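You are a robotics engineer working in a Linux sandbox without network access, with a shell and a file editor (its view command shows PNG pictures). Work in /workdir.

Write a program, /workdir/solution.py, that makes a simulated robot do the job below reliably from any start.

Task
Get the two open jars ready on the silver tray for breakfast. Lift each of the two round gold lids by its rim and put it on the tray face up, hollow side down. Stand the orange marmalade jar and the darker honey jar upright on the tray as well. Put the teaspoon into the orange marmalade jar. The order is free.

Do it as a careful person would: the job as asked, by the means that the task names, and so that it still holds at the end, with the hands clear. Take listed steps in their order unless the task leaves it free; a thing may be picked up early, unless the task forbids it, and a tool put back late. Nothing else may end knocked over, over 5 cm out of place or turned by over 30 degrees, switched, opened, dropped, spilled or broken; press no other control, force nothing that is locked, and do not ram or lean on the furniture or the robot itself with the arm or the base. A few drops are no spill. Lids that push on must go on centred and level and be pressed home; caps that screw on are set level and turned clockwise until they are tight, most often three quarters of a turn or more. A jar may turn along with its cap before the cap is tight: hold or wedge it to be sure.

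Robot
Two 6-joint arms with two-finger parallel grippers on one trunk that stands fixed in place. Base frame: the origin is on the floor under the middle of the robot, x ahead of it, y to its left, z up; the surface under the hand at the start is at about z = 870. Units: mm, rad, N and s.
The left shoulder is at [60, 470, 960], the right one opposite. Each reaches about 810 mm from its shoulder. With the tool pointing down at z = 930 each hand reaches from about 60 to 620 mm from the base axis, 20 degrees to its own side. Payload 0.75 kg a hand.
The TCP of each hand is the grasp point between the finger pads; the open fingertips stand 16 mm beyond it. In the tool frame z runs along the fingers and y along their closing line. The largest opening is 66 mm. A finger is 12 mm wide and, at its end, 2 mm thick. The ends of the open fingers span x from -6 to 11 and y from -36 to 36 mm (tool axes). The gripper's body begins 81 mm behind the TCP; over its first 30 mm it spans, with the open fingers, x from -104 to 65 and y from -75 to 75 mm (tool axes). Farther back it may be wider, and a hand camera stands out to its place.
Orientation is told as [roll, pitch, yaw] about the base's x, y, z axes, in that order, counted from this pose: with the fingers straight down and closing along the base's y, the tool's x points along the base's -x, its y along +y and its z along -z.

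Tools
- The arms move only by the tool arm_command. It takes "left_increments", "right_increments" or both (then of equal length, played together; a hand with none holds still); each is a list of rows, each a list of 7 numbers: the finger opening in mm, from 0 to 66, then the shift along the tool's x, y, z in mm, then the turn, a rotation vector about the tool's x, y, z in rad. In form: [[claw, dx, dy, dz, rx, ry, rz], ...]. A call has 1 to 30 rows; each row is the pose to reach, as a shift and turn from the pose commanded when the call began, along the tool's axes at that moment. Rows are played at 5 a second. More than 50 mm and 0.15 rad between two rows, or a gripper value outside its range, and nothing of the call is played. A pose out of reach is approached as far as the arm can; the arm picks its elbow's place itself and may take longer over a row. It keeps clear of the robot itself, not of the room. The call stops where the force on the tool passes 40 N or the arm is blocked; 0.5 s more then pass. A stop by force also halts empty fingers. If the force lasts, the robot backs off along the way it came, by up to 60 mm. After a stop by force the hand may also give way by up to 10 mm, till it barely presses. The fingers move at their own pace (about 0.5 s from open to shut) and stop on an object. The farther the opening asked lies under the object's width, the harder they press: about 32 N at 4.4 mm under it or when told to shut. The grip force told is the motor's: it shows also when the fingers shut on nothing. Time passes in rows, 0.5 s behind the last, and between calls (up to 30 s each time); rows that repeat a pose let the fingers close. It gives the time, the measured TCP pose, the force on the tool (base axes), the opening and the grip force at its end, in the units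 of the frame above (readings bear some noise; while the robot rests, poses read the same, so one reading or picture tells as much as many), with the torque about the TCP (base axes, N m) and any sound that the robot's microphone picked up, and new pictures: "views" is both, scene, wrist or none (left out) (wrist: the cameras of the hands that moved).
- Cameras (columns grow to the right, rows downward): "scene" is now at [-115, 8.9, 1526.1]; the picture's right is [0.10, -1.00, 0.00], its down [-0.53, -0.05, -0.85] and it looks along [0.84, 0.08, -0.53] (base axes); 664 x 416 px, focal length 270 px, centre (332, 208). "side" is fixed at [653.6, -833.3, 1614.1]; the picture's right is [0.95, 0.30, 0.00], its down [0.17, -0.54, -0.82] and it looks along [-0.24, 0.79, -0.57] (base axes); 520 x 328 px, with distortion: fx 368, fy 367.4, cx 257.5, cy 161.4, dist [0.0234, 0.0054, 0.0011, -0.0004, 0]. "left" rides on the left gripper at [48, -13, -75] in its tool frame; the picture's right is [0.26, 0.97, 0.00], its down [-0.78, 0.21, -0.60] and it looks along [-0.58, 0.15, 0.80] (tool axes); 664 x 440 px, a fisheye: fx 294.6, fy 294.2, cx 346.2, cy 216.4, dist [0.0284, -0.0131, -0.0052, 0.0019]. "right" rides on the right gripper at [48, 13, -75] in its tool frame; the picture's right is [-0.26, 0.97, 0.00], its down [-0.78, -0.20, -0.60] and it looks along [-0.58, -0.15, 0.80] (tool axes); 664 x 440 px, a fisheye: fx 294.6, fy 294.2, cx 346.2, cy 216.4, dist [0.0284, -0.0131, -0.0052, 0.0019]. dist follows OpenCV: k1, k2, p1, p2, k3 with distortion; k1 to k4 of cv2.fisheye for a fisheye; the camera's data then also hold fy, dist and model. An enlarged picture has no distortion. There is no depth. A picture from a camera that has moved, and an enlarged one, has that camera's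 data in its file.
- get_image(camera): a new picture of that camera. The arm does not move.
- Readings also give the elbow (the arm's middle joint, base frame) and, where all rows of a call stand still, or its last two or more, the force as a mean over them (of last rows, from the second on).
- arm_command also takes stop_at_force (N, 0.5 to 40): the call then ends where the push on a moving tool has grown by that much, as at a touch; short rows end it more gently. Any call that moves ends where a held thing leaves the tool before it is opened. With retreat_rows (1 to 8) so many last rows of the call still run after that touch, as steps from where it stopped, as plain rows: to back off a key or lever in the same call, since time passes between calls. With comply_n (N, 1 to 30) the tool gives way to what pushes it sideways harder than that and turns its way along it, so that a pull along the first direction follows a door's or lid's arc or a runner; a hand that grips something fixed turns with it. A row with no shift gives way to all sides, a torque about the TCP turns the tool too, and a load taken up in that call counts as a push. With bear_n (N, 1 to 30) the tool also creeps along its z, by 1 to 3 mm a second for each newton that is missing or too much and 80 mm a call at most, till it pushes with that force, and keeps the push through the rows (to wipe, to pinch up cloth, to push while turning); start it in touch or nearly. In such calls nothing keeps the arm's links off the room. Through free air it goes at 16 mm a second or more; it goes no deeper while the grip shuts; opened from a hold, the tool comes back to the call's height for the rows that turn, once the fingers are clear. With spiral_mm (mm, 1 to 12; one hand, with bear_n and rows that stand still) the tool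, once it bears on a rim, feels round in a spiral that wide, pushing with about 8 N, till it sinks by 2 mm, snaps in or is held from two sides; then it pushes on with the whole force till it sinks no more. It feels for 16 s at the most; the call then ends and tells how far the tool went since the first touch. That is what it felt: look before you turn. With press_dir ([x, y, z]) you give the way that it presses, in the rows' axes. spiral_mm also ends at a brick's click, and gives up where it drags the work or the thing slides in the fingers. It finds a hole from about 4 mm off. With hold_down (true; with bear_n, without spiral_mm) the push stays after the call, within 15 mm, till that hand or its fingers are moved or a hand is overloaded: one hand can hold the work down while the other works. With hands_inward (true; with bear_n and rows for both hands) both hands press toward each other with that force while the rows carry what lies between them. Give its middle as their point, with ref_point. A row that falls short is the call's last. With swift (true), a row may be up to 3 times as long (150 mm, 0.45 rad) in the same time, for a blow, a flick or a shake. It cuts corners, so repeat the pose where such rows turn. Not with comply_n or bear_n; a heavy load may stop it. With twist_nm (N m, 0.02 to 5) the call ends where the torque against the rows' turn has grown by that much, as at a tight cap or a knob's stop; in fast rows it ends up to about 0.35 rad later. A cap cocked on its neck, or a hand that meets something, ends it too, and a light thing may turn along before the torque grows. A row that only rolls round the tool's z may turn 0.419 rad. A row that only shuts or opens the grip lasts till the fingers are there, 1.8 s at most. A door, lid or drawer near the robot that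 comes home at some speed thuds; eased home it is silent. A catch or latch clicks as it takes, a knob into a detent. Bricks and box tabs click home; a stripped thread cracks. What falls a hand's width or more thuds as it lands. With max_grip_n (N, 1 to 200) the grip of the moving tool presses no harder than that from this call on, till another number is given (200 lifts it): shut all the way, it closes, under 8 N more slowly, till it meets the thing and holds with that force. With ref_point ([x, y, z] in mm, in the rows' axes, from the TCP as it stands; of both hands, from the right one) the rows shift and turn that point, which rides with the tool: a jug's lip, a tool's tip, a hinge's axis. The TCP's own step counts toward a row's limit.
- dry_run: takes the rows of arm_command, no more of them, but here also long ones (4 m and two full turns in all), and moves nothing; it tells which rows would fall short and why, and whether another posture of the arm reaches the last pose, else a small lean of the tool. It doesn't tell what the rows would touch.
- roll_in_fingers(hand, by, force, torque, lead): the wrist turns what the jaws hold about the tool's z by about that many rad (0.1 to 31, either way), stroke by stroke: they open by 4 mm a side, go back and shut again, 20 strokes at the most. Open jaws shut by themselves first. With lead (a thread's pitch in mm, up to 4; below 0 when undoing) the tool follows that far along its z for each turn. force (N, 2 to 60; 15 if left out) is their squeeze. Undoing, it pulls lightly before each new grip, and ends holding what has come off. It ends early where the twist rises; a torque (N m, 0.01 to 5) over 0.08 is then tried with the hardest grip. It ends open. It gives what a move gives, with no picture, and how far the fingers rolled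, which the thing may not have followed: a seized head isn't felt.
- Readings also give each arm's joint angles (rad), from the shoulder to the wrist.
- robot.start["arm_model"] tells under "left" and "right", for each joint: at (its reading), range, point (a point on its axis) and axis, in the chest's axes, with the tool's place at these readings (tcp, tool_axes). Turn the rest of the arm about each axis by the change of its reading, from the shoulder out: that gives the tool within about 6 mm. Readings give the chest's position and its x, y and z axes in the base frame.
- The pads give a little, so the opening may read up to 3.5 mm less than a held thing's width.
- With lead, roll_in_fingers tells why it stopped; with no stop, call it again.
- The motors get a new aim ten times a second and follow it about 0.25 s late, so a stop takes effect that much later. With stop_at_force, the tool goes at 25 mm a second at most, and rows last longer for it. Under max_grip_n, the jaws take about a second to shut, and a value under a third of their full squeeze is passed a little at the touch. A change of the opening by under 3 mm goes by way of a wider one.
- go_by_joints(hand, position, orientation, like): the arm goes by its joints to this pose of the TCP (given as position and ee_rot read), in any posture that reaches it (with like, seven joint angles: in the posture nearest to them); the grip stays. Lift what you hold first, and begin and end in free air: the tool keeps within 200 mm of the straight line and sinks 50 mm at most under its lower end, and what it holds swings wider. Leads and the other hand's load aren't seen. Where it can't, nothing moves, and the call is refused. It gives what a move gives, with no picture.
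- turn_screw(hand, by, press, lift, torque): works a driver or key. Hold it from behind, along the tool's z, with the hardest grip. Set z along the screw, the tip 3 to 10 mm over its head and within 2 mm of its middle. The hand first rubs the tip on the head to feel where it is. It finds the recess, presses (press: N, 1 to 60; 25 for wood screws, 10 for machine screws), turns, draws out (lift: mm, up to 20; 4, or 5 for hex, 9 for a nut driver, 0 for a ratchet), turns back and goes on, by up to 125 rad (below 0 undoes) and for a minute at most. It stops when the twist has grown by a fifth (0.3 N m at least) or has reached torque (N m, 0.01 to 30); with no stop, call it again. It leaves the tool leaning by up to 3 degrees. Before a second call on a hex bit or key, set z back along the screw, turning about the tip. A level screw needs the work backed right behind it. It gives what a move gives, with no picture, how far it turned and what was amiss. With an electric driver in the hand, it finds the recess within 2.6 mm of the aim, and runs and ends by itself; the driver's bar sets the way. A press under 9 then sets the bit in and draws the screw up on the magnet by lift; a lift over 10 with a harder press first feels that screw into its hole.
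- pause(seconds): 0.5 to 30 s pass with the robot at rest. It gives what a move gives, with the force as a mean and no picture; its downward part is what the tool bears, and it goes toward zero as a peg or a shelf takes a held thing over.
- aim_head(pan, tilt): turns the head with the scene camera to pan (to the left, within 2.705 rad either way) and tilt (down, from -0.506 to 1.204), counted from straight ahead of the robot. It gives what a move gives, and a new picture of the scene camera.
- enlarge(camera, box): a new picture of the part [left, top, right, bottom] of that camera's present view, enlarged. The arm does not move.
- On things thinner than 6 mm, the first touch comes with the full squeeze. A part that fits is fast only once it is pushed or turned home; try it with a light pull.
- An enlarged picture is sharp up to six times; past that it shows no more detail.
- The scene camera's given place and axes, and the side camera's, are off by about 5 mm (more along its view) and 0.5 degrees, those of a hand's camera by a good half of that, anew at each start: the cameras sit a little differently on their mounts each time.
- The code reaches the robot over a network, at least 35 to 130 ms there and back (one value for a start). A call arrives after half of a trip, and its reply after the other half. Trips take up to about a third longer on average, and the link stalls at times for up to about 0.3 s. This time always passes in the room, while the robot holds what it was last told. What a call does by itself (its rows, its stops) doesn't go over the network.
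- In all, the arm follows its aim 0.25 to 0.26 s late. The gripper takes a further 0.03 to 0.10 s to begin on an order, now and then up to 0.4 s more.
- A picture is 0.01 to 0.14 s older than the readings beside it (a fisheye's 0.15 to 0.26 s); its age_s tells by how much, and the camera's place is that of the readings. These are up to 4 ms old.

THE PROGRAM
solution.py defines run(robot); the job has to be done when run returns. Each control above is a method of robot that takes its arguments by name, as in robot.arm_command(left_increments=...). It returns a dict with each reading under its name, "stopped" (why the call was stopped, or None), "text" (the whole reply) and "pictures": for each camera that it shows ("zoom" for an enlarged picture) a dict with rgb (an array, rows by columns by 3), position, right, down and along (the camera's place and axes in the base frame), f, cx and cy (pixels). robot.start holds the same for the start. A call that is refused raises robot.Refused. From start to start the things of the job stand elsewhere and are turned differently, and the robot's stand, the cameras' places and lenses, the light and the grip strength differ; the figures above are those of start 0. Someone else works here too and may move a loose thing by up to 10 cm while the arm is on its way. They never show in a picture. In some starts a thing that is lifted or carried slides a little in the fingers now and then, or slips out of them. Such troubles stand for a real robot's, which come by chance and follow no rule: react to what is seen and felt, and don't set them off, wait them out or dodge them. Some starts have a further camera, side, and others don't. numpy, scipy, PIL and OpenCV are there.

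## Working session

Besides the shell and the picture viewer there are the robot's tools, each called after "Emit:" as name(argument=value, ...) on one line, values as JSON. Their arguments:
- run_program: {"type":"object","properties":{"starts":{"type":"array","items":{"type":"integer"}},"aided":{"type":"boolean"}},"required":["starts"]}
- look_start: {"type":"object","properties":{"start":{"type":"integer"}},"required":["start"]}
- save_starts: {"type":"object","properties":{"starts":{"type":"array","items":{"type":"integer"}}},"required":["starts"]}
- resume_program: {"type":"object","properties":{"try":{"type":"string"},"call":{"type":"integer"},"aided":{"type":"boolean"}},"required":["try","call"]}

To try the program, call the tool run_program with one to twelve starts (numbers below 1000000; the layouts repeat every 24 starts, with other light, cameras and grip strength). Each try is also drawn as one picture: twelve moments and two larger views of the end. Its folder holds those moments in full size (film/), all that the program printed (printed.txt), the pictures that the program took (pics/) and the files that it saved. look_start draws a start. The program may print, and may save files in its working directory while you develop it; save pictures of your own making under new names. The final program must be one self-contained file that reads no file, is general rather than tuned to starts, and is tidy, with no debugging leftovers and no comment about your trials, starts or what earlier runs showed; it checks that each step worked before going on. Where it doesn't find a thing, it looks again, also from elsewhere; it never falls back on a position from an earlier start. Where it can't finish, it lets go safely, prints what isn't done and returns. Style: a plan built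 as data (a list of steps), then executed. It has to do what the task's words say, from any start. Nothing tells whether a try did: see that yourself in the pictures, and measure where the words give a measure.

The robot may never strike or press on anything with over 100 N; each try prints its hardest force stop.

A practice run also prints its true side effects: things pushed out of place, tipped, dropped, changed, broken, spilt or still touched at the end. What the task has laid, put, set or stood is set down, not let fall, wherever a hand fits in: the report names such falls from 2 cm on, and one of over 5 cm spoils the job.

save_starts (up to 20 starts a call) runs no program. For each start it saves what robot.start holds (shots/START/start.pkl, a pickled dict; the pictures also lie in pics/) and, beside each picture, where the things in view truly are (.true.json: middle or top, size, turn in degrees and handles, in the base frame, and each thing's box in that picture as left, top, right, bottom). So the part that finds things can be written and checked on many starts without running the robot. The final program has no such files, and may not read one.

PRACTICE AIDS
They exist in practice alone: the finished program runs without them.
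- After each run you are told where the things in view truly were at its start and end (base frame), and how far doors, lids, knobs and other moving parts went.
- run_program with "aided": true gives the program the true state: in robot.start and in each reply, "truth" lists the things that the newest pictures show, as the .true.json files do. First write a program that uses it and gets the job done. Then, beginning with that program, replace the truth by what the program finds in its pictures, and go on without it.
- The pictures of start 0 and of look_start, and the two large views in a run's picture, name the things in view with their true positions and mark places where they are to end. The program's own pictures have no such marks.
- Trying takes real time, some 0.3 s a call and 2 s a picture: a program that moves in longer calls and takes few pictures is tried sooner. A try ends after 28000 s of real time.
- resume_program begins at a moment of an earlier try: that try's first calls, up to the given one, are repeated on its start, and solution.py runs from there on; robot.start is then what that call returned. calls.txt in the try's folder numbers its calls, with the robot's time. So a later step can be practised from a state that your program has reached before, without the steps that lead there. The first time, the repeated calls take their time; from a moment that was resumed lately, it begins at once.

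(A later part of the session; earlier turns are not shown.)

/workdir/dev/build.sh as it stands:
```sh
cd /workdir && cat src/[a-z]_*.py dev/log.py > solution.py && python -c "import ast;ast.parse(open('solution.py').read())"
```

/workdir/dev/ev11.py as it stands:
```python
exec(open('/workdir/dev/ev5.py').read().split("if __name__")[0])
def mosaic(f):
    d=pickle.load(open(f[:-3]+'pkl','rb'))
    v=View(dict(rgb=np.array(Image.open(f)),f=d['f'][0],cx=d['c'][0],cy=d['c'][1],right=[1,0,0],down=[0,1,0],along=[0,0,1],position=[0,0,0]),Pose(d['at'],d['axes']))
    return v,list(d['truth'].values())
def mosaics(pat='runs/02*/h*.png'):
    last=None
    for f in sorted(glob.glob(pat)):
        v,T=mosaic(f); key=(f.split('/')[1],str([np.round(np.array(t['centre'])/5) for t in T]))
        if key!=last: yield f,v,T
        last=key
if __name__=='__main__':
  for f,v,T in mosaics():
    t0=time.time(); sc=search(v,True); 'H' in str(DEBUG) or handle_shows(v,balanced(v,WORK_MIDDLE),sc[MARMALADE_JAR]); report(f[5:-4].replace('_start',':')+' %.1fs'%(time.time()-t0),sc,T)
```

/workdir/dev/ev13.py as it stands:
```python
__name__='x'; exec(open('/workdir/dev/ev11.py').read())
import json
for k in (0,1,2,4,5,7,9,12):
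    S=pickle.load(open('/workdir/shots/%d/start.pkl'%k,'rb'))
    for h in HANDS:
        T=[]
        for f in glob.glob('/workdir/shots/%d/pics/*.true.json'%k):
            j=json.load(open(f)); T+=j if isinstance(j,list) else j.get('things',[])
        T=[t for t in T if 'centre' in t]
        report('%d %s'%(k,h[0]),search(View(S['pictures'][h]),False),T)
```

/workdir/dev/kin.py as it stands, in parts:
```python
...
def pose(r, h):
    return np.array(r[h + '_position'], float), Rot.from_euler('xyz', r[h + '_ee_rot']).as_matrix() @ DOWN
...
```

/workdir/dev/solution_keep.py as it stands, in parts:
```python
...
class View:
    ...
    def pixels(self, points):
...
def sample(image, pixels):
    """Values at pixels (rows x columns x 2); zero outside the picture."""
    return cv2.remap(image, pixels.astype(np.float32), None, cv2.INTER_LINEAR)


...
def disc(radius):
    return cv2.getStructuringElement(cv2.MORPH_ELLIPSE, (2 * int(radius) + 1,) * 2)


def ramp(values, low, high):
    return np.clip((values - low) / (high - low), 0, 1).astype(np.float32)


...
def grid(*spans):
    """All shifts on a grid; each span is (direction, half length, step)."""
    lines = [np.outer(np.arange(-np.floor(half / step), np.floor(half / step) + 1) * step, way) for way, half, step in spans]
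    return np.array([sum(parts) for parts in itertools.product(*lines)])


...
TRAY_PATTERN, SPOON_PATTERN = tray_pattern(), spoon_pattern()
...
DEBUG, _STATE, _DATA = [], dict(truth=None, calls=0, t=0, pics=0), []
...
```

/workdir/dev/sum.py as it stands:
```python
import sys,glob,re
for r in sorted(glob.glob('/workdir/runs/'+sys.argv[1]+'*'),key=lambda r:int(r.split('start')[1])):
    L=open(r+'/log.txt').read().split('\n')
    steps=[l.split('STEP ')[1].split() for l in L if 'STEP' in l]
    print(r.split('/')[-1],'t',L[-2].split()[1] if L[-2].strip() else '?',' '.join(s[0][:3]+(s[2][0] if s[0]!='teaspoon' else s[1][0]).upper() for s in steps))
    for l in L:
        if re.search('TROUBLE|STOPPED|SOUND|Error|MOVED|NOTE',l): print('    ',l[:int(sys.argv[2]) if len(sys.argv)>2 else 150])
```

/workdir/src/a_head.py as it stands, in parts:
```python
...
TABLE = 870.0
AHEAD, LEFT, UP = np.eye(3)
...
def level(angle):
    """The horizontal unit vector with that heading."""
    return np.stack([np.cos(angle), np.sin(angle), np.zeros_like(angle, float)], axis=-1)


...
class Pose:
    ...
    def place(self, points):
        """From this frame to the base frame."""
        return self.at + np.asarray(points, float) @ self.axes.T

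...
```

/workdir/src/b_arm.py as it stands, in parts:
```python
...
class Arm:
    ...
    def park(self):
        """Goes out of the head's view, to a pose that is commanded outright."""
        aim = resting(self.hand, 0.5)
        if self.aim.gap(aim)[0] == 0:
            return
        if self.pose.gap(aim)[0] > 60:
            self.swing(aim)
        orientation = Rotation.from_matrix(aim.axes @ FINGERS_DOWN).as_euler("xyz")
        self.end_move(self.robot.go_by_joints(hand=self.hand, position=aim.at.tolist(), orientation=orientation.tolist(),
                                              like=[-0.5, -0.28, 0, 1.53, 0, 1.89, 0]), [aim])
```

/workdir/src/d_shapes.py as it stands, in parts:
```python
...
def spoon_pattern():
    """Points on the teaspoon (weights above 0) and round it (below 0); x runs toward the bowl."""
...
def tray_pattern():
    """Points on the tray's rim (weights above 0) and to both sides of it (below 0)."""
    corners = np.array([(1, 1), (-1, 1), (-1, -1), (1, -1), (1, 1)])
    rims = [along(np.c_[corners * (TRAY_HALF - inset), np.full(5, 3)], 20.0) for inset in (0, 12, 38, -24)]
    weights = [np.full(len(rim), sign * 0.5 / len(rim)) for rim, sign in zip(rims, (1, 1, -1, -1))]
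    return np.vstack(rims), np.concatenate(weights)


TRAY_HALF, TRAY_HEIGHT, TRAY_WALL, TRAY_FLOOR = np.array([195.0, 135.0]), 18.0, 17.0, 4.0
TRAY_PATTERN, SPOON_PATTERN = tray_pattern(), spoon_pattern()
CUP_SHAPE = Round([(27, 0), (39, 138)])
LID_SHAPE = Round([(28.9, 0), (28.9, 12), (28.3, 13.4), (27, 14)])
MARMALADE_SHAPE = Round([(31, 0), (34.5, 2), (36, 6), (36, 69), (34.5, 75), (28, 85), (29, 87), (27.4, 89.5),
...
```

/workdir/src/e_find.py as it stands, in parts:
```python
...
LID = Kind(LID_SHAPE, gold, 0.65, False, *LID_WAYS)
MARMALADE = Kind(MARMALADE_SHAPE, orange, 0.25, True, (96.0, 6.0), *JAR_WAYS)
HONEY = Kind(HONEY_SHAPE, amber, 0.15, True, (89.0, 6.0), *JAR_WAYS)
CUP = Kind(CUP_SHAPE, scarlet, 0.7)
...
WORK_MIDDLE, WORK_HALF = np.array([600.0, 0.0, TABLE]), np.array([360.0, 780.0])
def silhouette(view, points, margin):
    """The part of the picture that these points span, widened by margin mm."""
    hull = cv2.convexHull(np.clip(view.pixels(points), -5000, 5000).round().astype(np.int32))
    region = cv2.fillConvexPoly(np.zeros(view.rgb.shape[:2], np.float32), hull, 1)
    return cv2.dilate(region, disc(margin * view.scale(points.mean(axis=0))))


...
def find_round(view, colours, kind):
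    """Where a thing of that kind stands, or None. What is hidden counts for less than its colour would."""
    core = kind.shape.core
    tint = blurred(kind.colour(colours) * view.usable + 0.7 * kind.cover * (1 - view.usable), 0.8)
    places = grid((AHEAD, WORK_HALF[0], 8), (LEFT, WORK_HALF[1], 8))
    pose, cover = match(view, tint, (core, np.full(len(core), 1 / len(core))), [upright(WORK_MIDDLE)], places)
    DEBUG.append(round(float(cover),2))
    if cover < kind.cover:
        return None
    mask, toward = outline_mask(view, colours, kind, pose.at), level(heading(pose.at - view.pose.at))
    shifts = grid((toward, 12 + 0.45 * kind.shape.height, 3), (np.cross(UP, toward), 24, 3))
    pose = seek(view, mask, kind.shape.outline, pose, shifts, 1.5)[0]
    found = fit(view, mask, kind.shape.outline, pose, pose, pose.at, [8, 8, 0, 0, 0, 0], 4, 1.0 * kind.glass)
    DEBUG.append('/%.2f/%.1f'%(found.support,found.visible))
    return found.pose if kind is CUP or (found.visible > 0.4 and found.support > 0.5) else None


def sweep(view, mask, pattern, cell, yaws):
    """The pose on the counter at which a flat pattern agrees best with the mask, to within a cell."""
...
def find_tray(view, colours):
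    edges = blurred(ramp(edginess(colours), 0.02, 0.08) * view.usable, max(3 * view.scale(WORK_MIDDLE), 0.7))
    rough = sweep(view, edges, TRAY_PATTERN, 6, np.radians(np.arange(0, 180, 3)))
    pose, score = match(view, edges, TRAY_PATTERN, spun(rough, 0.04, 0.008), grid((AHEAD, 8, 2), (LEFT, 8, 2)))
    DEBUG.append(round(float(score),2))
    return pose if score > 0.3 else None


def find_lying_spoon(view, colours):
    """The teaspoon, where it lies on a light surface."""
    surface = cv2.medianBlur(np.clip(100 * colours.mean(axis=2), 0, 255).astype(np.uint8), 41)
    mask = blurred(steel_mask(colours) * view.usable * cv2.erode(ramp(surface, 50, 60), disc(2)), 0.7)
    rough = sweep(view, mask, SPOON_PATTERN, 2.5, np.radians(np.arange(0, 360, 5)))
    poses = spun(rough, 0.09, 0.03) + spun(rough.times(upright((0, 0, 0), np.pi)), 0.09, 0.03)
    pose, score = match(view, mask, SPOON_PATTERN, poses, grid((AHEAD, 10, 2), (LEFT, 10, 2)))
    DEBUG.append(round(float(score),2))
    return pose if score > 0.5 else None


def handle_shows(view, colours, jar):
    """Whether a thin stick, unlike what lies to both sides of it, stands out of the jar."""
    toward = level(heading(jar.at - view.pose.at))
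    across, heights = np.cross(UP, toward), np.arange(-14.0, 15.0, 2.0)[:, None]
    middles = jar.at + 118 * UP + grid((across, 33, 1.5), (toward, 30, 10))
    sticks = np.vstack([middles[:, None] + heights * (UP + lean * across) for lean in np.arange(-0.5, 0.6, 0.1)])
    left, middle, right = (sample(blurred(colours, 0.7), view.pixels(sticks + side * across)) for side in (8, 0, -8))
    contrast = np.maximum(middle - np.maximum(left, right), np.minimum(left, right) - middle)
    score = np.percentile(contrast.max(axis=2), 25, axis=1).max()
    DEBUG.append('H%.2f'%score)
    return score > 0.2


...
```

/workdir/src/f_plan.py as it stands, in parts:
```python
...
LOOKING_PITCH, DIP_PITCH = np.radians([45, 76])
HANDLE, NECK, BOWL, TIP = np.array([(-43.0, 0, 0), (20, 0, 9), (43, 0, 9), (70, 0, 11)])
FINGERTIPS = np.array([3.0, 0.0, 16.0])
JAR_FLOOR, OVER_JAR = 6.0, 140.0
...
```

```bash
cd /workdir && python - <<'EOF'
def sub(path, a, b):
    s=open(path).read(); assert s.count(a)==1,(path,a,s.count(a)); open(path,'w').write(s.replace(a,b))
sub('src/e_find.py','orange, 0.25,','orange, 0.33,')
sub('src/e_find.py','amber, 0.15,','amber, 0.28,')
sub('src/e_find.py','found.visible > 0.4 and','found.visible > 0.5 and')
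sub('src/e_find.py','''    rough = sweep(view, mask, SPOON_PATTERN''','''    circle = view.pose.at + (view.pose.at[2] - TABLE) * (1.5 * level(np.arange(0, 6.3, 0.1)) - UP)
    mask *= silhouette(view, np.clip(circle, WORK_MIDDLE - [*WORK_HALF, 0], WORK_MIDDLE + [*WORK_HALF, 0]), 0)
    rough = sweep(view, mask, SPOON_PATTERN''')
sub('src/e_find.py','"""The teaspoon, where it lies on a light surface."""','"""The teaspoon, where it lies on a light surface that is seen steeply enough."""')
EOF
python dev/ev13.py | sed 's/  */ /g' | cut -c1-220 | awk -F'|' '{n=split($6,b," "); print $1,$2,$3, b[1],b[2],b[3],b[4], b[n]}'; python dev/ev11.py | sed 's/cup \[[^]]*\]//; s/  */ /g' | awk -F'|' '{split($1,a," "); n=split($6,b," "); printf "%s %s %s %s %s %s%s", a[1], b[2],b[3],b[4], b[n-1], b[n], (NR%3?" | ":"\n")}'
```

```text
0 l tra 2 18 -0.9   mar 22 20   hon MISSING  tea 198 254 -10.7 0.58
0 r tra MISSING   mar MISSING   hon MISSING  tea MISSING cup None 0.45
1 l tra -6 -4 -2.3   mar 11 -4   hon MISSING  tea 0 3 -2.7 0.76
1 r tra MISSING   mar MISSING   hon 34 -5  tea 1 -12 3.8 0.62
2 l tra MISSING   mar MISSING   hon MISSING  tea MISSING cup None 0.44
2 r tra -6 -41 -1.2   mar MISSING   hon MISSING  tea 1 -38 -0.3 0.74
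4 l tra -12 -28 0.0   mar -21 -30   hon MISSING  tea -5 -22 2.4 0.75
4 r tra MISSING   mar MISSING   hon MISSING  tea -10 -8 0.7 0.66
5 l tra MISSING   mar 29 49   hon MISSING  tea 175 510 -160.7 0.67
5 r tra MISSING   mar MISSING   hon MISSING  tea 15 11 2.7 0.66
7 l tra MISSING   mar MISSING   hon MISSING  tea 5 0 1.4 0.64
7 r tra MISSING   mar MISSING   hon -39 13  tea 159 -622 69.7 0.71
9 l tra -2 -2 -0.9   mar 9 4   hon MISSING  tea 3 0 1.0 0.58
9 r tra MISSING   mar MISSING   hon -9 -3  tea -21 -31 2.6 0.66
12 l tra MISSING   mar MISSING   hon MISSING  tea 406 917 -96.2 0.5
12 r tra -8 26 1.0   mar MISSING   hon -27 36  tea -11 17 -1.0 0.7
020:0/h005 0 -1 0.8 0.66 H0.13 | 020:0/h046 -208 -785 109.6 0.54 H0.34 | 021:1/h007 5 -3 0.6 0.7 H0.12
021:1/h037 5 -3 0.6 0.7 H0.11 | 021:1/h065 5 -3 0.6 0.7 H0.13 | 021:1/h094 5 -3 0.6 0.7 H0.12
021:1/h121 5 -2 0.6 0.69 H0.13 | 021:2/h007 6 -3 -2.0 0.68 H0.08 | 021:2/h036 7 -3 -2.0 0.68 H0.08
021:2/h064 6 -4 -1.8 0.68 H0.08 | 021:2/h092 6 -3 -2.0 0.68 H0.09 | 021:3/h007 -2 1 -0.8 0.67 H0.08
021:3/h035 -2 1 -0.8 0.68 H0.09 | 021:3/h066 -2 1 -0.8 0.68 H0.10 | 021:3/h097 -2 1 -0.8 0.68 H0.10
021:3/h158 -2 1 -2.6 0.64 H0.16 | 021:3/h185 -2 1 -2.6 0.63 H0.10 | 021:3/h223 -6 2 164.0 0.43 H0.44
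021:4/h007 2 1 0.6 0.75 H0.11 | 021:4/h037 2 1 0.6 0.75 H0.13 | 021:4/h065 2 1 0.6 0.75 H0.12
021:4/h093 2 1 0.6 0.76 H0.12 | 021:4/h149 2 1 0.6 0.76 H0.20 | 021:4/h182 -1 0 2.3 0.74 H0.20
021:4/h221 -3 9 -155.0 0.34 H0.29 | 021:5/h007 3 -1 1.2 0.68 H0.08 | 021:5/h034 5 1 1.2 0.68 H0.16
021:5/h062 5 1 1.2 0.69 H0.15 | 021:5/h089 5 1 1.2 0.68 H0.18 | 021:5/h120 3 -1 -0.6 0.68 H0.14
021:5/h161 0 -1 100.0 0.43 H0.37 | 021:6/h007 3 2 1.7 0.69 H0.18 | 021:6/h035 3 2 1.7 0.7 H0.13
021:6/h063 3 2 1.7 0.69 H0.16 | 021:6/h091 3 2 1.7 0.7 H0.17 | 021:6/h121 3 2 1.7 0.69 H0.16
021:6/h149 3 2 1.7 0.69 H0.16 | 021:6/h188 -4 10 -156.0 0.47 H0.28 | 021:7/h007 7 2 -2.0 0.76 H0.10
021:7/h037 7 2 -0.3 0.77 H0.12 | 021:7/h067 7 2 -0.3 0.77 H0.13 | 021:7/h095 7 2 -0.3 0.77 H0.14
021:7/h125 7 2 -0.3 0.77 H0.14 | 021:7/h165 -15 9 -111.0 0.46 H0.29 | 021:8/h007 -3 13 0.6 0.75 H0.08
021:8/h018 -3 13 0.6 0.74 H0.07 | 
```

```bash
cd /workdir && python - <<'EOF'
def sub(path, a, b):
    s=open(path).read(); assert s.count(a)==1,(path,a,s.count(a)); open(path,'w').write(s.replace(a,b))
sub('src/e_find.py','ramp(surface, 50, 60), disc(2))','ramp(surface, 50, 60), disc(5))')
sub('src/e_find.py','''    DEBUG.append(round(float(score),2))
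    return pose if score > 0.5 else None''','''    bowl = sample(mask, view.pixels(pose.place(BOWL + grid((AHEAD, 10, 5), (LEFT, 10, 5))))[None]).mean()
    DEBUG.append('%.2f/%.2f'%(score,bowl))
    return pose if score > 0.5 and bowl > 0.5 else None''')
sub('src/f_plan.py','HANDLE, NECK, BOWL, TIP = np.array([(-43.0, 0, 0), (20, 0, 9), (43, 0, 9), (70, 0, 11)])\n','')
sub('src/d_shapes.py','TRAY_PATTERN, SPOON_PATTERN = tray_pattern(), spoon_pattern()\n','TRAY_PATTERN, SPOON_PATTERN = tray_pattern(), spoon_pattern()\nHANDLE, NECK, BOWL, TIP = np.array([(-43.0, 0, 0), (20, 0, 9), (43, 0, 9), (70, 0, 11)])\n')
EOF
(python dev/ev13.py | sed 's/  */ /g' | cut -c1-220 | awk -F'|' '{n=split($6,b," "); printf "%s %s %s %s%s", b[2],b[3],b[4], b[n],(NR%4?" | ":"\n")}') & python dev/ev11.py | sed 's/cup \[[^]]*\]//; s/  */ /g' | awk -F'|' '{split($1,a," "); n=split($6,b," "); printf "%s %s %s %s%s", a[1], b[2],b[3], b[n-1], (NR%4?" | ":"\n")}' > dev/o.txt; wait; cat dev/o.txt
```

```text
MISSING cup [898. 0.58/0.19 | MISSING cup None 0.45/0.55 | 0 3 -2.7 0.77/0.82 | 2 -12 3.8 0.62/0.79
MISSING cup None 0.44/0.20 | 1 -38 -0.3 0.74/0.84 | -3 -21 0.6 0.75/0.76 | -10 -8 0.7 0.66/0.88
MISSING cup [905. 0.67/0.43 | MISSING cup [954. 0.62/0.36 | 12 4 -0.3 0.64/0.77 | 159 -622 69.7 0.71/0.57
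3 0 1.0 0.58/0.72 | -21 -31 2.6 0.66/0.88 | MISSING cup None 0.46/0.22 | -11 17 -1.0 0.69/0.59
020:0/h005 0 -1 0.66/0.94 | 020:0/h046 0 -1 0.54/0.00 | 021:1/h007 5 -3 0.71/0.94 | 021:1/h037 5 -2 0.70/0.94
021:1/h065 5 -3 0.70/0.95 | 021:1/h094 5 -2 0.70/0.94 | 021:1/h121 5 -2 0.70/0.94 | 021:2/h007 6 -3 0.68/0.96
021:2/h036 7 -3 0.68/0.97 | 021:2/h064 6 -4 0.68/0.96 | 021:2/h092 6 -3 0.68/0.96 | 021:3/h007 -2 1 0.65/0.99
021:3/h035 -2 1 0.65/0.99 | 021:3/h066 -2 1 0.65/0.99 | 021:3/h097 -2 1 0.65/0.99 | 021:3/h158 -2 1 0.64/0.98
021:3/h185 -2 1 0.64/0.98 | 021:3/h223 -6 2 0.42/0.19 | 021:4/h007 4 1 0.74/0.95 | 021:4/h037 2 1 0.75/0.97
021:4/h065 2 1 0.75/0.97 | 021:4/h093 2 1 0.75/0.97 | 021:4/h149 2 1 0.76/0.97 | 021:4/h182 0 0 0.74/0.89
021:4/h221 -3 9 0.32/0.15 | 021:5/h007 3 -1 0.69/0.95 | 021:5/h034 3 -1 0.69/0.95 | 021:5/h062 3 -1 0.69/0.95
021:5/h089 3 -1 0.69/0.95 | 021:5/h120 3 -1 0.69/0.95 | 021:5/h161 0 -1 0.43/0.19 | 021:6/h007 3 2 0.68/0.93
021:6/h035 3 4 0.70/0.98 | 021:6/h063 3 2 0.69/0.94 | 021:6/h091 3 2 0.70/0.94 | 021:6/h121 3 2 0.70/0.94
021:6/h149 3 2 0.69/0.94 | 021:6/h188 -4 10 0.47/0.24 | 021:7/h007 7 2 0.75/0.92 | 021:7/h037 9 4 0.74/0.94
021:7/h067 9 4 0.74/0.94 | 021:7/h095 9 4 0.74/0.94 | 021:7/h125 9 4 0.74/0.94 | 021:7/h165 -15 9 0.46/0.17
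021:8/h007 -3 13 0.75/0.99 | 021:8/h018 -3 13 0.74/0.99 | 
```

```bash
cd /workdir && sed -i 's/score > 0.5 and bowl > 0.5/score > 0.5 and bowl > 0.65/; s/return score > 0.2$/return score > 0.22/' src/e_find.py && sed -i 's/if self.aim.gap(aim)\[0\] == 0:/if self.aim.gap(aim)[0] < 0.01:/' src/b_arm.py && sh dev/build.sh && python -c "
import ast;ast.parse(open('solution.py').read())" && python -m pyflakes solution.py 2>&1 | head
```

```text
python3.13: No module named pyflakes
```

Emit:
run_program(starts=[9,10,11,12,13,14,15,16], aided=true)

```text
start 9: the program ran to its end; ended at 304 s after 161 calls; force stops 0; side effects: none; picture: runs/024_start9/film.png
truly, at the start (base frame, mm): lid middle [470.0, 240.0, 877.0], turned 180.0 degrees; baking tray middle [560.0, -20.0, 879.0], turned -90.0 degrees; lid middle [470.0, -280.0, 877.0], turned 180.0 degrees; honey jar middle [637.0, -335.0, 918.0], turned -61.0 degrees; orange marmalade jar middle [560.0, 316.0, 921.0], turned 70.0 degrees; teaspoon middle [359.0, 206.0, 877.0], turned -91.0 degrees
truly, at the end (base frame, mm): lid middle [501.0, 90.0, 881.0], turned 169.0 degrees; baking tray middle [560.0, -20.0, 879.0], turned -90.0 degrees; lid middle [507.0, -131.0, 881.0], turned -168.0 degrees; honey jar middle [608.0, -129.0, 922.0], turned -43.0 degrees; orange marmalade jar middle [562.0, 34.0, 925.0], turned 46.0 degrees; teaspoon middle [570.0, 31.0, 944.0], turned 160.0 degrees
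truly, parts that move: island upper wide drawer slides from 0 (shut) to 430 (open) mm: 0 at the start, 0 to 0 on the way, 0 at the end
Lids and jars are on the tray, the teaspoon is in the marmalade.

start 10: the program ran to its end; ended at 287 s after 156 calls; force stops 0; side effects: none; picture: runs/024_start10/film.png
truly, at the start (base frame, mm): lid middle [470.0, 355.0, 877.0], turned -180.0 degrees; baking tray middle [571.0, 110.0, 879.0], turned -87.0 degrees; lid middle [470.0, -165.0, 877.0], turned -180.0 degrees; honey jar middle [653.0, -224.0, 918.0], turned 177.0 degrees; orange marmalade jar middle [638.0, 389.0, 921.0], turned -83.0 degrees; teaspoon middle [321.0, 130.0, 877.0], turned 21.0 degrees
truly, at the end (base frame, mm): lid middle [510.0, 112.0, 881.0], turned 158.0 degrees; baking tray middle [571.0, 110.0, 879.0], turned -87.0 degrees; lid middle [523.0, -1.0, 881.0], turned -171.0 degrees; honey jar middle [613.0, 1.0, 922.0], turned -163.0 degrees; orange marmalade jar middle [604.0, 159.0, 925.0], turned -104.0 degrees; teaspoon middle [604.0, 151.0, 944.0], turned 118.0 degrees; hob power key middle [399.0, -875.0, 874.0], slid to -0.0 (shut 0.0, open 2.0)
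truly, parts that move: hob power key slides from 0 (shut) to 2 (open) mm: -0 at the start, -0 to -0 on the way, -0 at the end; hob minus key slides from 0 (shut) to 2 (open) mm: -0 at the start, -0 to -0 on the way, -0 at the end; island upper wide drawer slides from 0 (shut) to 430 (open) mm: 0 at the start, 0 to 0 on the way, 0 at the end
Lids and jars are on the tray, the teaspoon is in the marmalade.

start 11: the program ran to its end; ended at 307 s after 163 calls; force stops 0; side effects: none; picture: runs/024_start11/film.png
truly, at the start (base frame, mm): lid middle [470.0, 175.0, 877.0], turned 180.0 degrees; baking tray middle [560.0, -85.0, 879.0], turned -90.0 degrees; lid middle [470.0, -345.0, 877.0], turned 180.0 degrees; honey jar middle [699.0, -341.0, 918.0], turned -30.0 degrees; orange marmalade jar middle [697.0, 243.0, 921.0], turned 43.0 degrees; teaspoon middle [348.0, 69.0, 877.0], turned 50.0 degrees
truly, at the end (base frame, mm): lid middle [490.0, 38.0, 881.0], turned 171.0 degrees; baking tray middle [560.0, -85.0, 879.0], turned -90.0 degrees; lid middle [532.0, -170.0, 881.0], turned -165.0 degrees; honey jar middle [611.0, -114.0, 922.0], turned -10.0 degrees; orange marmalade jar middle [545.0, -13.0, 925.0], turned 18.0 degrees; teaspoon middle [549.0, -6.0, 944.0], turned -108.0 degrees; hob power key middle [399.0, -875.0, 874.0], slid to -0.0 (shut 0.0, open 2.0); hob minus key middle [399.0, -915.0, 874.0], slid to -0.0 (shut 0.0, open 2.0)
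truly, parts that move: hob power key slides from 0 (shut) to 2 (open) mm: -0 at the start, -0 to -0 on the way, -0 at the end; hob minus key slides from 0 (shut) to 2 (open) mm: -0 at the start, -0 to -0 on the way, -0 at the end; island upper wide drawer slides from 0 (shut) to 430 (open) mm: 0 at the start, 0 to 0 on the way, 0 at the end
Lids and jars are on the tray, the teaspoon is in the marmalade.

start 12: the program ran to its end; ended at 1204 s after 598 calls; force stops 0; side effects: orange marmalade jar was let fall 3 cm into its place; picture: runs/024_start12/film.png
truly, at the start (base frame, mm): lid middle [470.0, -118.0, 877.0], turned -180.0 degrees; baking tray middle [594.0, -372.0, 879.0], turned -1.0 degrees; lid middle [470.0, -638.0, 877.0], turned -180.0 degrees; honey jar middle [704.0, -616.0, 918.0], turned 159.0 degrees; orange marmalade jar middle [695.0, -158.0, 921.0], turned 154.0 degrees; teaspoon middle [286.0, -182.0, 877.0], turned 91.0 degrees
truly, at the end (base frame, mm): lid middle [494.0, -329.0, 881.0], turned 158.0 degrees; baking tray middle [594.0, -372.0, 879.0], turned -1.0 degrees; lid middle [599.0, -399.0, 881.0], turned -150.0 degrees; honey jar middle [687.0, -413.0, 922.0], turned 176.0 degrees; orange marmalade jar middle [489.0, -443.0, 925.0], turned 139.0 degrees; teaspoon middle [286.0, -182.0, 877.0], turned 91.0 degrees
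truly, parts that move: island upper wide drawer slides from 0 (shut) to 430 (open) mm: 0 at the start, 0 to 0 on the way, 0 at the end; island upper end drawer slides from 0 (shut) to 430 (open) mm: 0 at the start, 0 to 0 on the way, 0 at the end
Not done: teaspoon

start 13: the program ran to its end; ended at 357 s after 187 calls; force stops 0; side effects: none; picture: runs/024_start13/film.png
truly, at the start (base frame, mm): lid middle [520.0, 392.0, 877.0], turned -180.0 degrees; baking tray middle [610.0, 132.0, 879.0], turned -90.0 degrees; lid middle [520.0, -128.0, 877.0], turned -180.0 degrees; honey jar middle [630.0, -176.0, 918.0], turned -96.0 degrees; orange marmalade jar middle [631.0, 509.0, 921.0], turned 145.0 degrees; teaspoon middle [389.0, 226.0, 877.0], turned -112.0 degrees
truly, at the end (base frame, mm): lid middle [551.0, 240.0, 881.0], turned 165.0 degrees; baking tray middle [610.0, 132.0, 879.0], turned -90.0 degrees; lid middle [550.0, 113.0, 881.0], turned -142.0 degrees; honey jar middle [551.0, 17.0, 922.0], turned -80.0 degrees; orange marmalade jar middle [639.0, 198.0, 925.0], turned 114.0 degrees; teaspoon middle [646.0, 195.0, 943.0], turned 176.0 degrees
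truly, parts that move: island upper wide drawer slides from 0 (shut) to 430 (open) mm: 0 at the start, 0 to 0 on the way, 0 at the end
Lids and jars are on the tray, the teaspoon is in the marmalade.

start 14: the program ran to its end; ended at 392 s after 205 calls; force stops 0; side effects: none; picture: runs/024_start14/film.png
truly, at the start (base frame, mm): lid middle [470.0, 342.0, 877.0], turned -180.0 degrees; baking tray middle [560.0, 82.0, 879.0], turned -90.0 degrees; lid middle [470.0, -178.0, 877.0], turned -180.0 degrees; honey jar middle [656.0, -287.0, 918.0], turned 75.0 degrees; orange marmalade jar middle [688.0, 419.0, 921.0], turned -5.0 degrees; teaspoon middle [324.0, 110.0, 877.0], turned -96.0 degrees
truly, at the end (base frame, mm): lid middle [532.0, 108.0, 881.0], turned 160.0 degrees; baking tray middle [560.0, 82.0, 879.0], turned -90.0 degrees; lid middle [530.0, -11.0, 881.0], turned -172.0 degrees; honey jar middle [611.0, -37.0, 922.0], turned 96.0 degrees; orange marmalade jar middle [622.0, 170.0, 925.0], turned -39.0 degrees; teaspoon middle [629.0, 173.0, 945.0], turned -166.0 degrees; hob power key middle [399.0, -875.0, 874.0], slid to -0.0 (shut 0.0, open 2.0); hob minus key middle [399.0, -915.0, 874.0], slid to -0.0 (shut 0.0, open 2.0)
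truly, parts that move: hob power key slides from 0 (shut) to 2 (open) mm: -0 at the start, -0 to -0 on the way, -0 at the end; hob minus key slides from 0 (shut) to 2 (open) mm: -0 at the start, -0 to -0 on the way, -0 at the end; island upper wide drawer slides from 0 (shut) to 430 (open) mm: 0 at the start, 0 to 0 on the way, 0 at the end
Lids and jars are on the tray, the teaspoon is in the marmalade.

start 15: the program ran to its end; ended at 344 s after 191 calls; force stops 0; side effects: none; picture: runs/024_start15/film.png
truly, at the start (base frame, mm): lid middle [470.0, 477.0, 877.0], turned -180.0 degrees; baking tray middle [560.0, 217.0, 879.0], turned -90.0 degrees; lid middle [470.0, -43.0, 877.0], turned -180.0 degrees; honey jar middle [601.0, -125.0, 918.0], turned -55.0 degrees; orange marmalade jar middle [689.0, 482.0, 921.0], turned -39.0 degrees; teaspoon middle [339.0, 337.0, 877.0], turned 58.0 degrees
truly, at the end (base frame, mm): lid middle [507.0, 328.0, 881.0], turned 161.0 degrees; baking tray middle [560.0, 217.0, 879.0], turned -90.0 degrees; lid middle [531.0, 108.0, 881.0], turned -166.0 degrees; honey jar middle [603.0, 162.0, 922.0], turned 9.0 degrees; orange marmalade jar middle [599.0, 296.0, 925.0], turned -60.0 degrees; teaspoon middle [609.0, 297.0, 944.0], turned 132.0 degrees; hob power key middle [399.0, -875.0, 874.0], slid to -0.0 (shut 0.0, open 2.0); hob minus key middle [399.0, -915.0, 874.0], slid to -0.0 (shut 0.0, open 2.0)
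truly, parts that move: hob power key slides from 0 (shut) to 2 (open) mm: -0 at the start, -0 to -0 on the way, -0 at the end; hob minus key slides from 0 (shut) to 2 (open) mm: -0 at the start, -0 to -0 on the way, -0 at the end; island upper wide drawer slides from 0 (shut) to 430 (open) mm: 0 at the start, 0 to 0 on the way, 0 at the end
Lids and jars are on the tray, the teaspoon is in the marmalade.

start 16: the program ran to its end; ended at 1043 s after 550 calls; force stops 21, the hardest at 40 N; side effects: none; picture: runs/024_start16/film.png
truly, at the start (base frame, mm): lid middle [520.0, 405.0, 877.0], turned -180.0 degrees; baking tray middle [610.0, 145.0, 879.0], turned -90.0 degrees; lid middle [520.0, -115.0, 877.0], turned -180.0 degrees; honey jar middle [719.0, -130.0, 918.0], turned -118.0 degrees; orange marmalade jar middle [727.0, 416.0, 921.0], turned 5.0 degrees; teaspoon middle [397.0, 328.0, 877.0], turned -106.0 degrees
truly, at the end (base frame, mm): lid middle [581.0, 231.0, 881.0], turned 162.0 degrees; baking tray middle [610.0, 145.0, 879.0], turned -90.0 degrees; lid middle [554.0, 21.0, 881.0], turned -173.0 degrees; honey jar middle [760.0, -143.0, 918.0], turned -109.0 degrees; orange marmalade jar middle [662.0, 155.0, 925.0], turned -16.0 degrees; teaspoon middle [397.0, 328.0, 877.0], turned -106.0 degrees; hob power key middle [449.0, -825.0, 874.0], slid to -0.0 (shut 0.0, open 2.0); hob minus key middle [449.0, -865.0, 874.0], slid to -0.0 (shut 0.0, open 2.0); hob plus key middle [449.0, -905.0, 874.0], slid to -0.0 (shut 0.0, open 2.0)
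truly, parts that move: hob power key slides from 0 (shut) to 2 (open) mm: -0 at the start, -0 to -0 on the way, -0 at the end; hob minus key slides from 0 (shut) to 2 (open) mm: -0 at the start, -0 to -0 on the way, -0 at the end; hob plus key slides from 0 (shut) to 2 (open) mm: -0 at the start, -0 to -0 on the way, -0 at the end; island upper wide drawer slides from 0 (shut) to 430 (open) mm: 0 at the start, 0 to 0 on the way, 0 at the end
Not done: honey jar, teaspoon
```

```bash
cd /workdir; python dev/sum.py 024 170 | awk '{k=$0; gsub(/[0-9.]+/,"",k); c[k]++; if (c[k]<=3 || $0 ~ /^024/) print}'
```

```text
024_start9 t 304 marL honR secL firR teaL
024_start10 t 287 marL secR firL honR teaL
024_start11 t 306 firR marL honR secL teaR
024_start12 t 1204 honR secR firR marR marR marR marR marR marR marR marR marR marR marR marR marR marR marR
       7    10 NOTE missing ['teaspoon']
      10    15 NOTE missing ['teaspoon']
      13    20 NOTE missing ['teaspoon']
      21    36 NOTE missing ['teaspoon']
      52   108 NOTE missing ['teaspoon']
      55   113 NOTE missing ['teaspoon']
      58   119 NOTE missing ['teaspoon']
     100   197 NOTE missing ['teaspoon']
     108   212 NOTE missing ['teaspoon']
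     136   263 NOTE missing ['teaspoon']
     251   497 TROUBLE the right hand does not see the marmalade jar where it was
     320   631 TROUBLE the right hand does not see the marmalade jar where it was
     345   684 TROUBLE the right hand does not see the marmalade jar where it was
     495  1000 TROUBLE the right hand does not see the marmalade jar where it was
     499  1004 NOTE missing ['teaspoon']
     502  1009 NOTE missing ['teaspoon']
     505  1015 NOTE missing ['teaspoon']
     530  1068 TROUBLE the marmalade jar is not in the right hand
     555  1120 TROUBLE the right hand does not see the marmalade jar where it was
     580  1174 TROUBLE the right hand does not see the marmalade jar where it was
024_start13 t 357 honR marL firL secR secL teaL
     169   316 MOVED teaspoon [389.0, 226.0, 877.0] -> [390.0, 225.0, 877.0] yaw -112.0 -> -110.0 tilt 6
024_start14 t 392 firR marL secL honR marL marL teaL
      53   100 TROUBLE the left hand does not see the marmalade jar where it was
     129   240 STOPPED stopped in row 9 (left hand): the held thing left the tool; the commanded pose is now the measured one
     133   249 TROUBLE the left arm was stopped: stopped in row 9 (left hand): the held thing left the tool; the commanded pose is now the measured one
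024_start15 t 344 marL secL firL honR honL teaL
024_start16 t 1043 honR firL honR honR honR honR honR honR honR honR honR honR honR secR marL honR marL honR
      29    59 STOPPED stopped in row 13 (right hand): the force on the tool passed its limit at 40 N (the readings are from after the stop); the commanded pose is now the mea
      41    80 TROUBLE the right arm was stopped: stopped in row 13 (right hand): the force on the tool passed its limit at 40 N (the readings are from after the stop); the co
      92   173 STOPPED stopped in row 6 (right hand): the force on the tool passed its limit at 40 N (the readings are from after the stop); the commanded pose is now the meas
     104   192 TROUBLE the right arm was stopped: stopped in row 6 (right hand): the force on the tool passed its limit at 40 N (the readings are from after the stop); the com
     123   233 STOPPED stopped in row 10 (right hand): the force on the tool passed its limit at 40 N (the readings are from after the stop); the commanded pose is now the mea
     135   252 TROUBLE the right arm was stopped: stopped in row 10 (right hand): the force on the tool passed its limit at 40 N (the readings are from after the stop); the co
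     155   291 STOPPED stopped in row 3 (right hand): the force on the tool passed its limit at 40 N (the readings are from after the stop); the commanded pose is now the meas
     166   310 TROUBLE the right arm was stopped: stopped in row 3 (right hand): the force on the tool passed its limit at 40 N (the readings are from after the stop); the com
     187   351 STOPPED stopped in row 9 (right hand): the force on the tool passed its limit at 40 N (the readings are from after the stop); the commanded pose is now the meas
     197   369 TROUBLE the right arm was stopped: stopped in row 9 (right hand): the force on the tool passed its limit at 40 N (the readings are from after the stop); the com
     217   408 STOPPED stopped in row 3 (right hand): the force on the tool passed its limit at 40 N (the readings are from after the stop); the commanded pose is now the meas
     218   411 STOPPED stopped in row 11 (right hand): the force on the tool passed its limit at 40 N (the readings are from after the stop); the commanded pose is now the mea
     226   424 TROUBLE the right arm was stopped: stopped in row 11 (right hand): the force on the tool passed its limit at 40 N (the readings are from after the stop); the co
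     247   466 STOPPED stopped in row 11 (right hand): the force on the tool passed its limit at 40 N (the readings are from after the stop); the commanded pose is now the mea
     258   486 TROUBLE the right arm was stopped: stopped in row 11 (right hand): the force on the tool passed its limit at 40 N (the readings are from after the stop); the co
     450   852 TROUBLE the left hand does not see the marmalade jar where it was
     532  1012 STOPPED stopped in row 11 (right hand): the force on the tool passed its limit at 40 N (the readings are from after the stop); the commanded pose is now the mea
     545  1035 TROUBLE the right arm was stopped: stopped in row 11 (right hand): the force on the tool passed its limit at 40 N (the readings are from after the stop); the co
```

```bash
cd /workdir && grep -v ' look \|grasp err' runs/024_start12/log.txt | head -75 | tail -58 | cut -c1-215 | sed 's/  */ /g'
```

```text
 55 113 NOTE missing ['teaspoon']
 58 119 NOTE missing ['teaspoon']
 66 135 NOTE missing ['teaspoon']
 66 135 scene sec [ 474. -121.][ 4. -3.] cup [ 863. -332.] hon [ 705. -421.][18. -8.] fir [ 477. -645.][ 7. -7.] tra [ 592. -376.][-2. -4.] mar [ 705. -161.][10. -3.] tea [676. 573.][390. 755.] 0.98 /0.81/1.0 0.73
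 66 135 STEP second lid right 25 0.0 0 [ 494.3 -333.2 870. ]
 69 148 sight second lid sup 0.98 vis 1.00 cov 0.99 at [ 467.3 -117.7 873.7] moved [-7. 3.2 3.7] tilt [-0.1 -1.6] mount 1.00 true [470.0, -118.0] foot [870.0, 884.0] tilt 0 yaw -180.0
 71 150 sight second lid sup 0.95 vis 1.00 cov 0.99 at [ 467.8 -119. 873.1] moved [ 0.6 -1.3 -0.6] tilt [ 0. -1.6] mount 1.00 true [470.0, -118.0] foot [870.0, 884.0] tilt 0 yaw -180.0
 73 151 sight second lid sup 0.95 vis 1.00 cov 0.99 at [ 468.5 -119.6 873. ] moved [ 0.7 -0.6 -0.1] tilt [-0.1 -1.7] mount 1.00 true [470.0, -118.0] foot [870.0, 884.0] tilt 0 yaw -180.0
 76 156 gripped err [-1.3 -0. -0.3] deg [-0.2 0.4 -0.2] w 60.1 F [ 5.3 -1.3 -0.3] q [0.71, 0.43, 1.6, 0.0, 0.68, 0.07]
 77 158 lifted err [-0.4 -0.8 -1.8] deg [-0.1 0.6 -0.1] w 60.1 F [-2.3 0. -9.2] q [0.71, 0.39, 1.55, 0.0, 0.78, 0.07]
 78 164 carried err [ 0.6 -0. 0.4] deg [ 0.1 -0.2 0.1] w 60.1 F [17. 1. -1.] q [0.31, 0.12, 1.94, -0.0, 0.64, 0.07]
 84 172 touch [ 1.1 -3.6 -8.4 -11.8 -12.2 -12.5]
 85 173 down err [ 3.7 -1.1 -0.3] deg [-0.1 -1.2 0.2] w 60.1 F [-3.5 0.2 -1.9] q [0.31, 0.18, 1.99, -0.01, 0.51, 0.06]
 94 186 NOTE missing ['teaspoon']
 97 191 NOTE missing ['teaspoon']
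100 197 NOTE missing ['teaspoon']
108 212 NOTE missing ['teaspoon']
108 212 scene sec [ 504. -335.][10. -6.] cup [ 863. -332.] hon [ 704. -421.][17. -8.] fir [ 477. -645.][ 7. -7.] tra [ 594. -376.][ 0. -4.] mar [ 705. -160.][10. -2.] tea [674. 574.][388. 756.] 0.98 /0.80/1.0 0.74
108 212 STEP first lid right 25 0.0 0 [ 605.8 -404.1 870. ]
111 223 sight first lid sup 0.96 vis 1.00 cov 1.00 at [ 472.5 -639.1 869.5] moved [-4.5 5.5 -0.5] tilt [-0.6 -1.5] mount 1.00 true [470.0, -638.0] foot [870.0, 884.0] tilt 0 yaw -180.0
113 225 sight first lid sup 0.93 vis 1.00 cov 1.00 at [ 471.2 -641.3 869.6] moved [-1.3 -2.2 0.1] tilt [-0.6 -1.7] mount 1.00 true [470.0, -638.0] foot [870.0, 884.0] tilt 0 yaw -180.0
115 227 sight first lid sup 0.92 vis 1.00 cov 1.00 at [ 470.7 -641.9 869.7] moved [-0.5 -0.7 0.1] tilt [-0.6 -1.8] mount 1.00 true [470.0, -638.0] foot [870.0, 884.0] tilt 0 yaw -180.0
118 232 gripped err [-0. -0.1 0.9] deg [ 0.4 0.1 -0.3] w 57.5 F [ 1.3 -0.4 0.1] q [-0.4, 0.17, 2.02, -0.01, 0.5, 0.08]
119 234 lifted err [-1.4 1.1 -1.7] deg [ 0.2 0.1 -0. ] w 57.5 F [-1.7 0.2 -9.6] q [-0.4, 0.11, 1.98, -0.0, 0.61, 0.08]
120 240 carried err [-1.4 0.3 -1.3] deg [-0. 0.1 -0. ] w 57.5 F [-19.2 -0.9 -2. ] q [0.13, 0.4, 1.54, 0.0, 0.76, 0.08]
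126 249 touch [ 1.5 -3.2 -6.6 -11.4 -11.9 -12.3]
127 250 down err [ 2.3 -0.4 0. ] deg [ 0. -0.9 -0.2] w 57.5 F [-4.9 1.3 -3.1] q [0.13, 0.44, 1.59, 0.0, 0.65, 0.08]
136 263 NOTE missing ['teaspoon']
139 268 NOTE missing ['teaspoon']
142 273 NOTE missing ['teaspoon']
150 289 NOTE missing ['teaspoon']
150 289 scene sec [ 504. -335.][10. -6.] cup [ 863. -332.] hon [ 705. -421.][18. -8.] fir [ 611. -405.][12. -6.] tra [ 594. -376.][ 0. -4.] mar [ 705. -160.][10. -2.] tea [678. 573.][392. 755.] 0.98 /0.81/1.0 0.73
150 289 STEP marmalade jar right 75 0.0 0 [420. 160. 870.]
153 301 sight marmalade jar sup 0.84 vis 0.97 cov 0.87 at [ 693.4 -158.3 874.2] moved [-11.5 2. 4.2] tilt [-0.5 -1.7] mount 1.00 true [695.0, -158.0] foot [870.0, 973.0] tilt 0 yaw 154.0
155 303 sight marmalade jar sup 0.75 vis 0.87 cov 0.84 at [ 693.6 -159. 873.8] moved [ 0.2 -0.7 -0.4] tilt [-1. -1.8] mount 1.00 true [695.0, -158.0] foot [870.0, 973.0] tilt 0 yaw 154.0
157 306 sight marmalade jar sup 0.72 vis 0.57 cov 0.76 at [ 697.4 -167.5 873.6] moved [ 3.8 -8.5 -0.3] tilt [-0.5 -1.4] mount 1.00 true [695.0, -158.0] foot [870.0, 973.0] tilt 0 yaw 154.0
159 307 sight marmalade jar sup 0.82 vis 0.55 cov 0.78 at [ 697.4 -167.8 873.6] moved [-0. -0.3 -0. ] tilt [-0.1 -1.5] mount 1.00 true [695.0, -158.0] foot [870.0, 973.0] tilt 0 yaw 154.0
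162 313 gripped err [0.2 0.2 0.9] deg [ 0.1 -0.2 0. ] w 56.1 F [ 3. -1.9 0.3] q [0.44, 0.69, 1.34, -0.0, -0.2, 0.03]
163 316 lifted err [0.2 0.2 3. ] deg [-0.1 -0.2 0. ] w 54.4 F [-17.8 -0.7 -10.7] q [0.44, 0.68, 1.16, 0.0, -0.01, 0.03]
165 326 carried err [1.7 0.9 2. ] deg [-0.2 -0.7 0.2] w 53.3 F [-10. 1. -2.4] q [1.05, 0.72, 1.1, -0.0, -0.0, 0.02]
172 338 touch [ 0.3 -0.6 -5.2 -8.5 -11.8 -11.7 -11.5]
173 338 down err [-22.3 0.4 0.4] deg [-0.2 -1.4 0.1] w 53.3 F [10.4 -1.1 -0.4] q [1.05, 0.7, 1.32, -0.0, -0.23, 0.02]
182 355 NOTE missing ['teaspoon']
185 360 NOTE missing ['teaspoon']
188 366 NOTE missing ['teaspoon']
196 381 NOTE missing ['teaspoon']
196 381 scene sec [ 504. -335.][10. -6.] cup [ 863. -332.] hon [ 704. -421.][17. -8.] fir [ 611. -406.][12. -7.] tra [ 594. -376.][ 0. -4.] mar [407. 154.][ 3. -1.] tea [676. 576.][390. 758.] 0.98 /0.79/1.0 0.77 /
196 381 STEP marmalade jar right 65 0.0 60 [ 479.6 -431.1 870. ]
199 394 sight marmalade jar sup 0.86 vis 1.00 cov 0.86 at [402. 156.1 872.8] moved [-4.8 1.8 2.8] tilt [-0.2 -1.5] mount 1.00 true [404.0, 155.0] foot [870.0, 973.0] tilt 0 yaw -166.0
201 396 sight marmalade jar sup 0.76 vis 0.87 cov 0.81 at [402.2 155.2 872.6] moved [ 0.2 -0.9 -0.2] tilt [-0.1 -1.6] mount 1.00 true [404.0, 155.0] foot [870.0, 973.0] tilt 0 yaw -166.0
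203 399 sight marmalade jar sup 0.78 vis 0.66 cov 0.67 at [409. 152.9 872.8] moved [ 6.8 -2.3 0.2] tilt [-1.3 -1.3] mount 1.00 true [404.0, 155.0] foot [870.0, 973.0] tilt 0 yaw -166.0
205 400 sight marmalade jar sup 0.81 vis 0.65 cov 0.64 at [410.1 153.5 873.3] moved [1.2 0.6 0.5] tilt [-1.8 -1.3] mount 1.00 true [404.0, 155.0] foot [870.0, 973.0] tilt 0 yaw -166.0
208 406 gripped err [-0.4 0.9 0.2] deg [-0. 0. 0.] w 57.4 F [12.6 -1.2 0.1] q [1.06, 0.7, 1.21, 0.0, 0.07, 0.03]
209 410 drawn err [1. 0.1 5.4] deg [-0.3 -1. 0.1] w 53.7 F [25.2 -1.3 -7.9] q [1.06, 0.5, 1.56, 0.0, -0.1, 0.02]
210 413 lifted err [-51.3 0.7 5.7] deg [-0. -0.1 0. ] w 53.7 F [-14.8 0.5 -11.8] q [1.06, 0.5, 1.37, 0.0, 0.11, 0.03]
212 426 carried err [1.6 0.1 0.4] deg [-0.1 -0.3 0.1] w 53.2 F [16.3 2.2 -7.8] q [0.09, -0.13, 2.29, -0.0, -0.18, 0.02]
215 430 touch [ 1.3 -0.4 -0.2]
216 432 down err [-32.2 -0. 11.8] deg [-0.1 -1.5 0.1] w 53.2 F [-3.6 -0.5 -2.6] q [0.08, -0.14, 2.46, -0.0, -0.38, 0.02]
```

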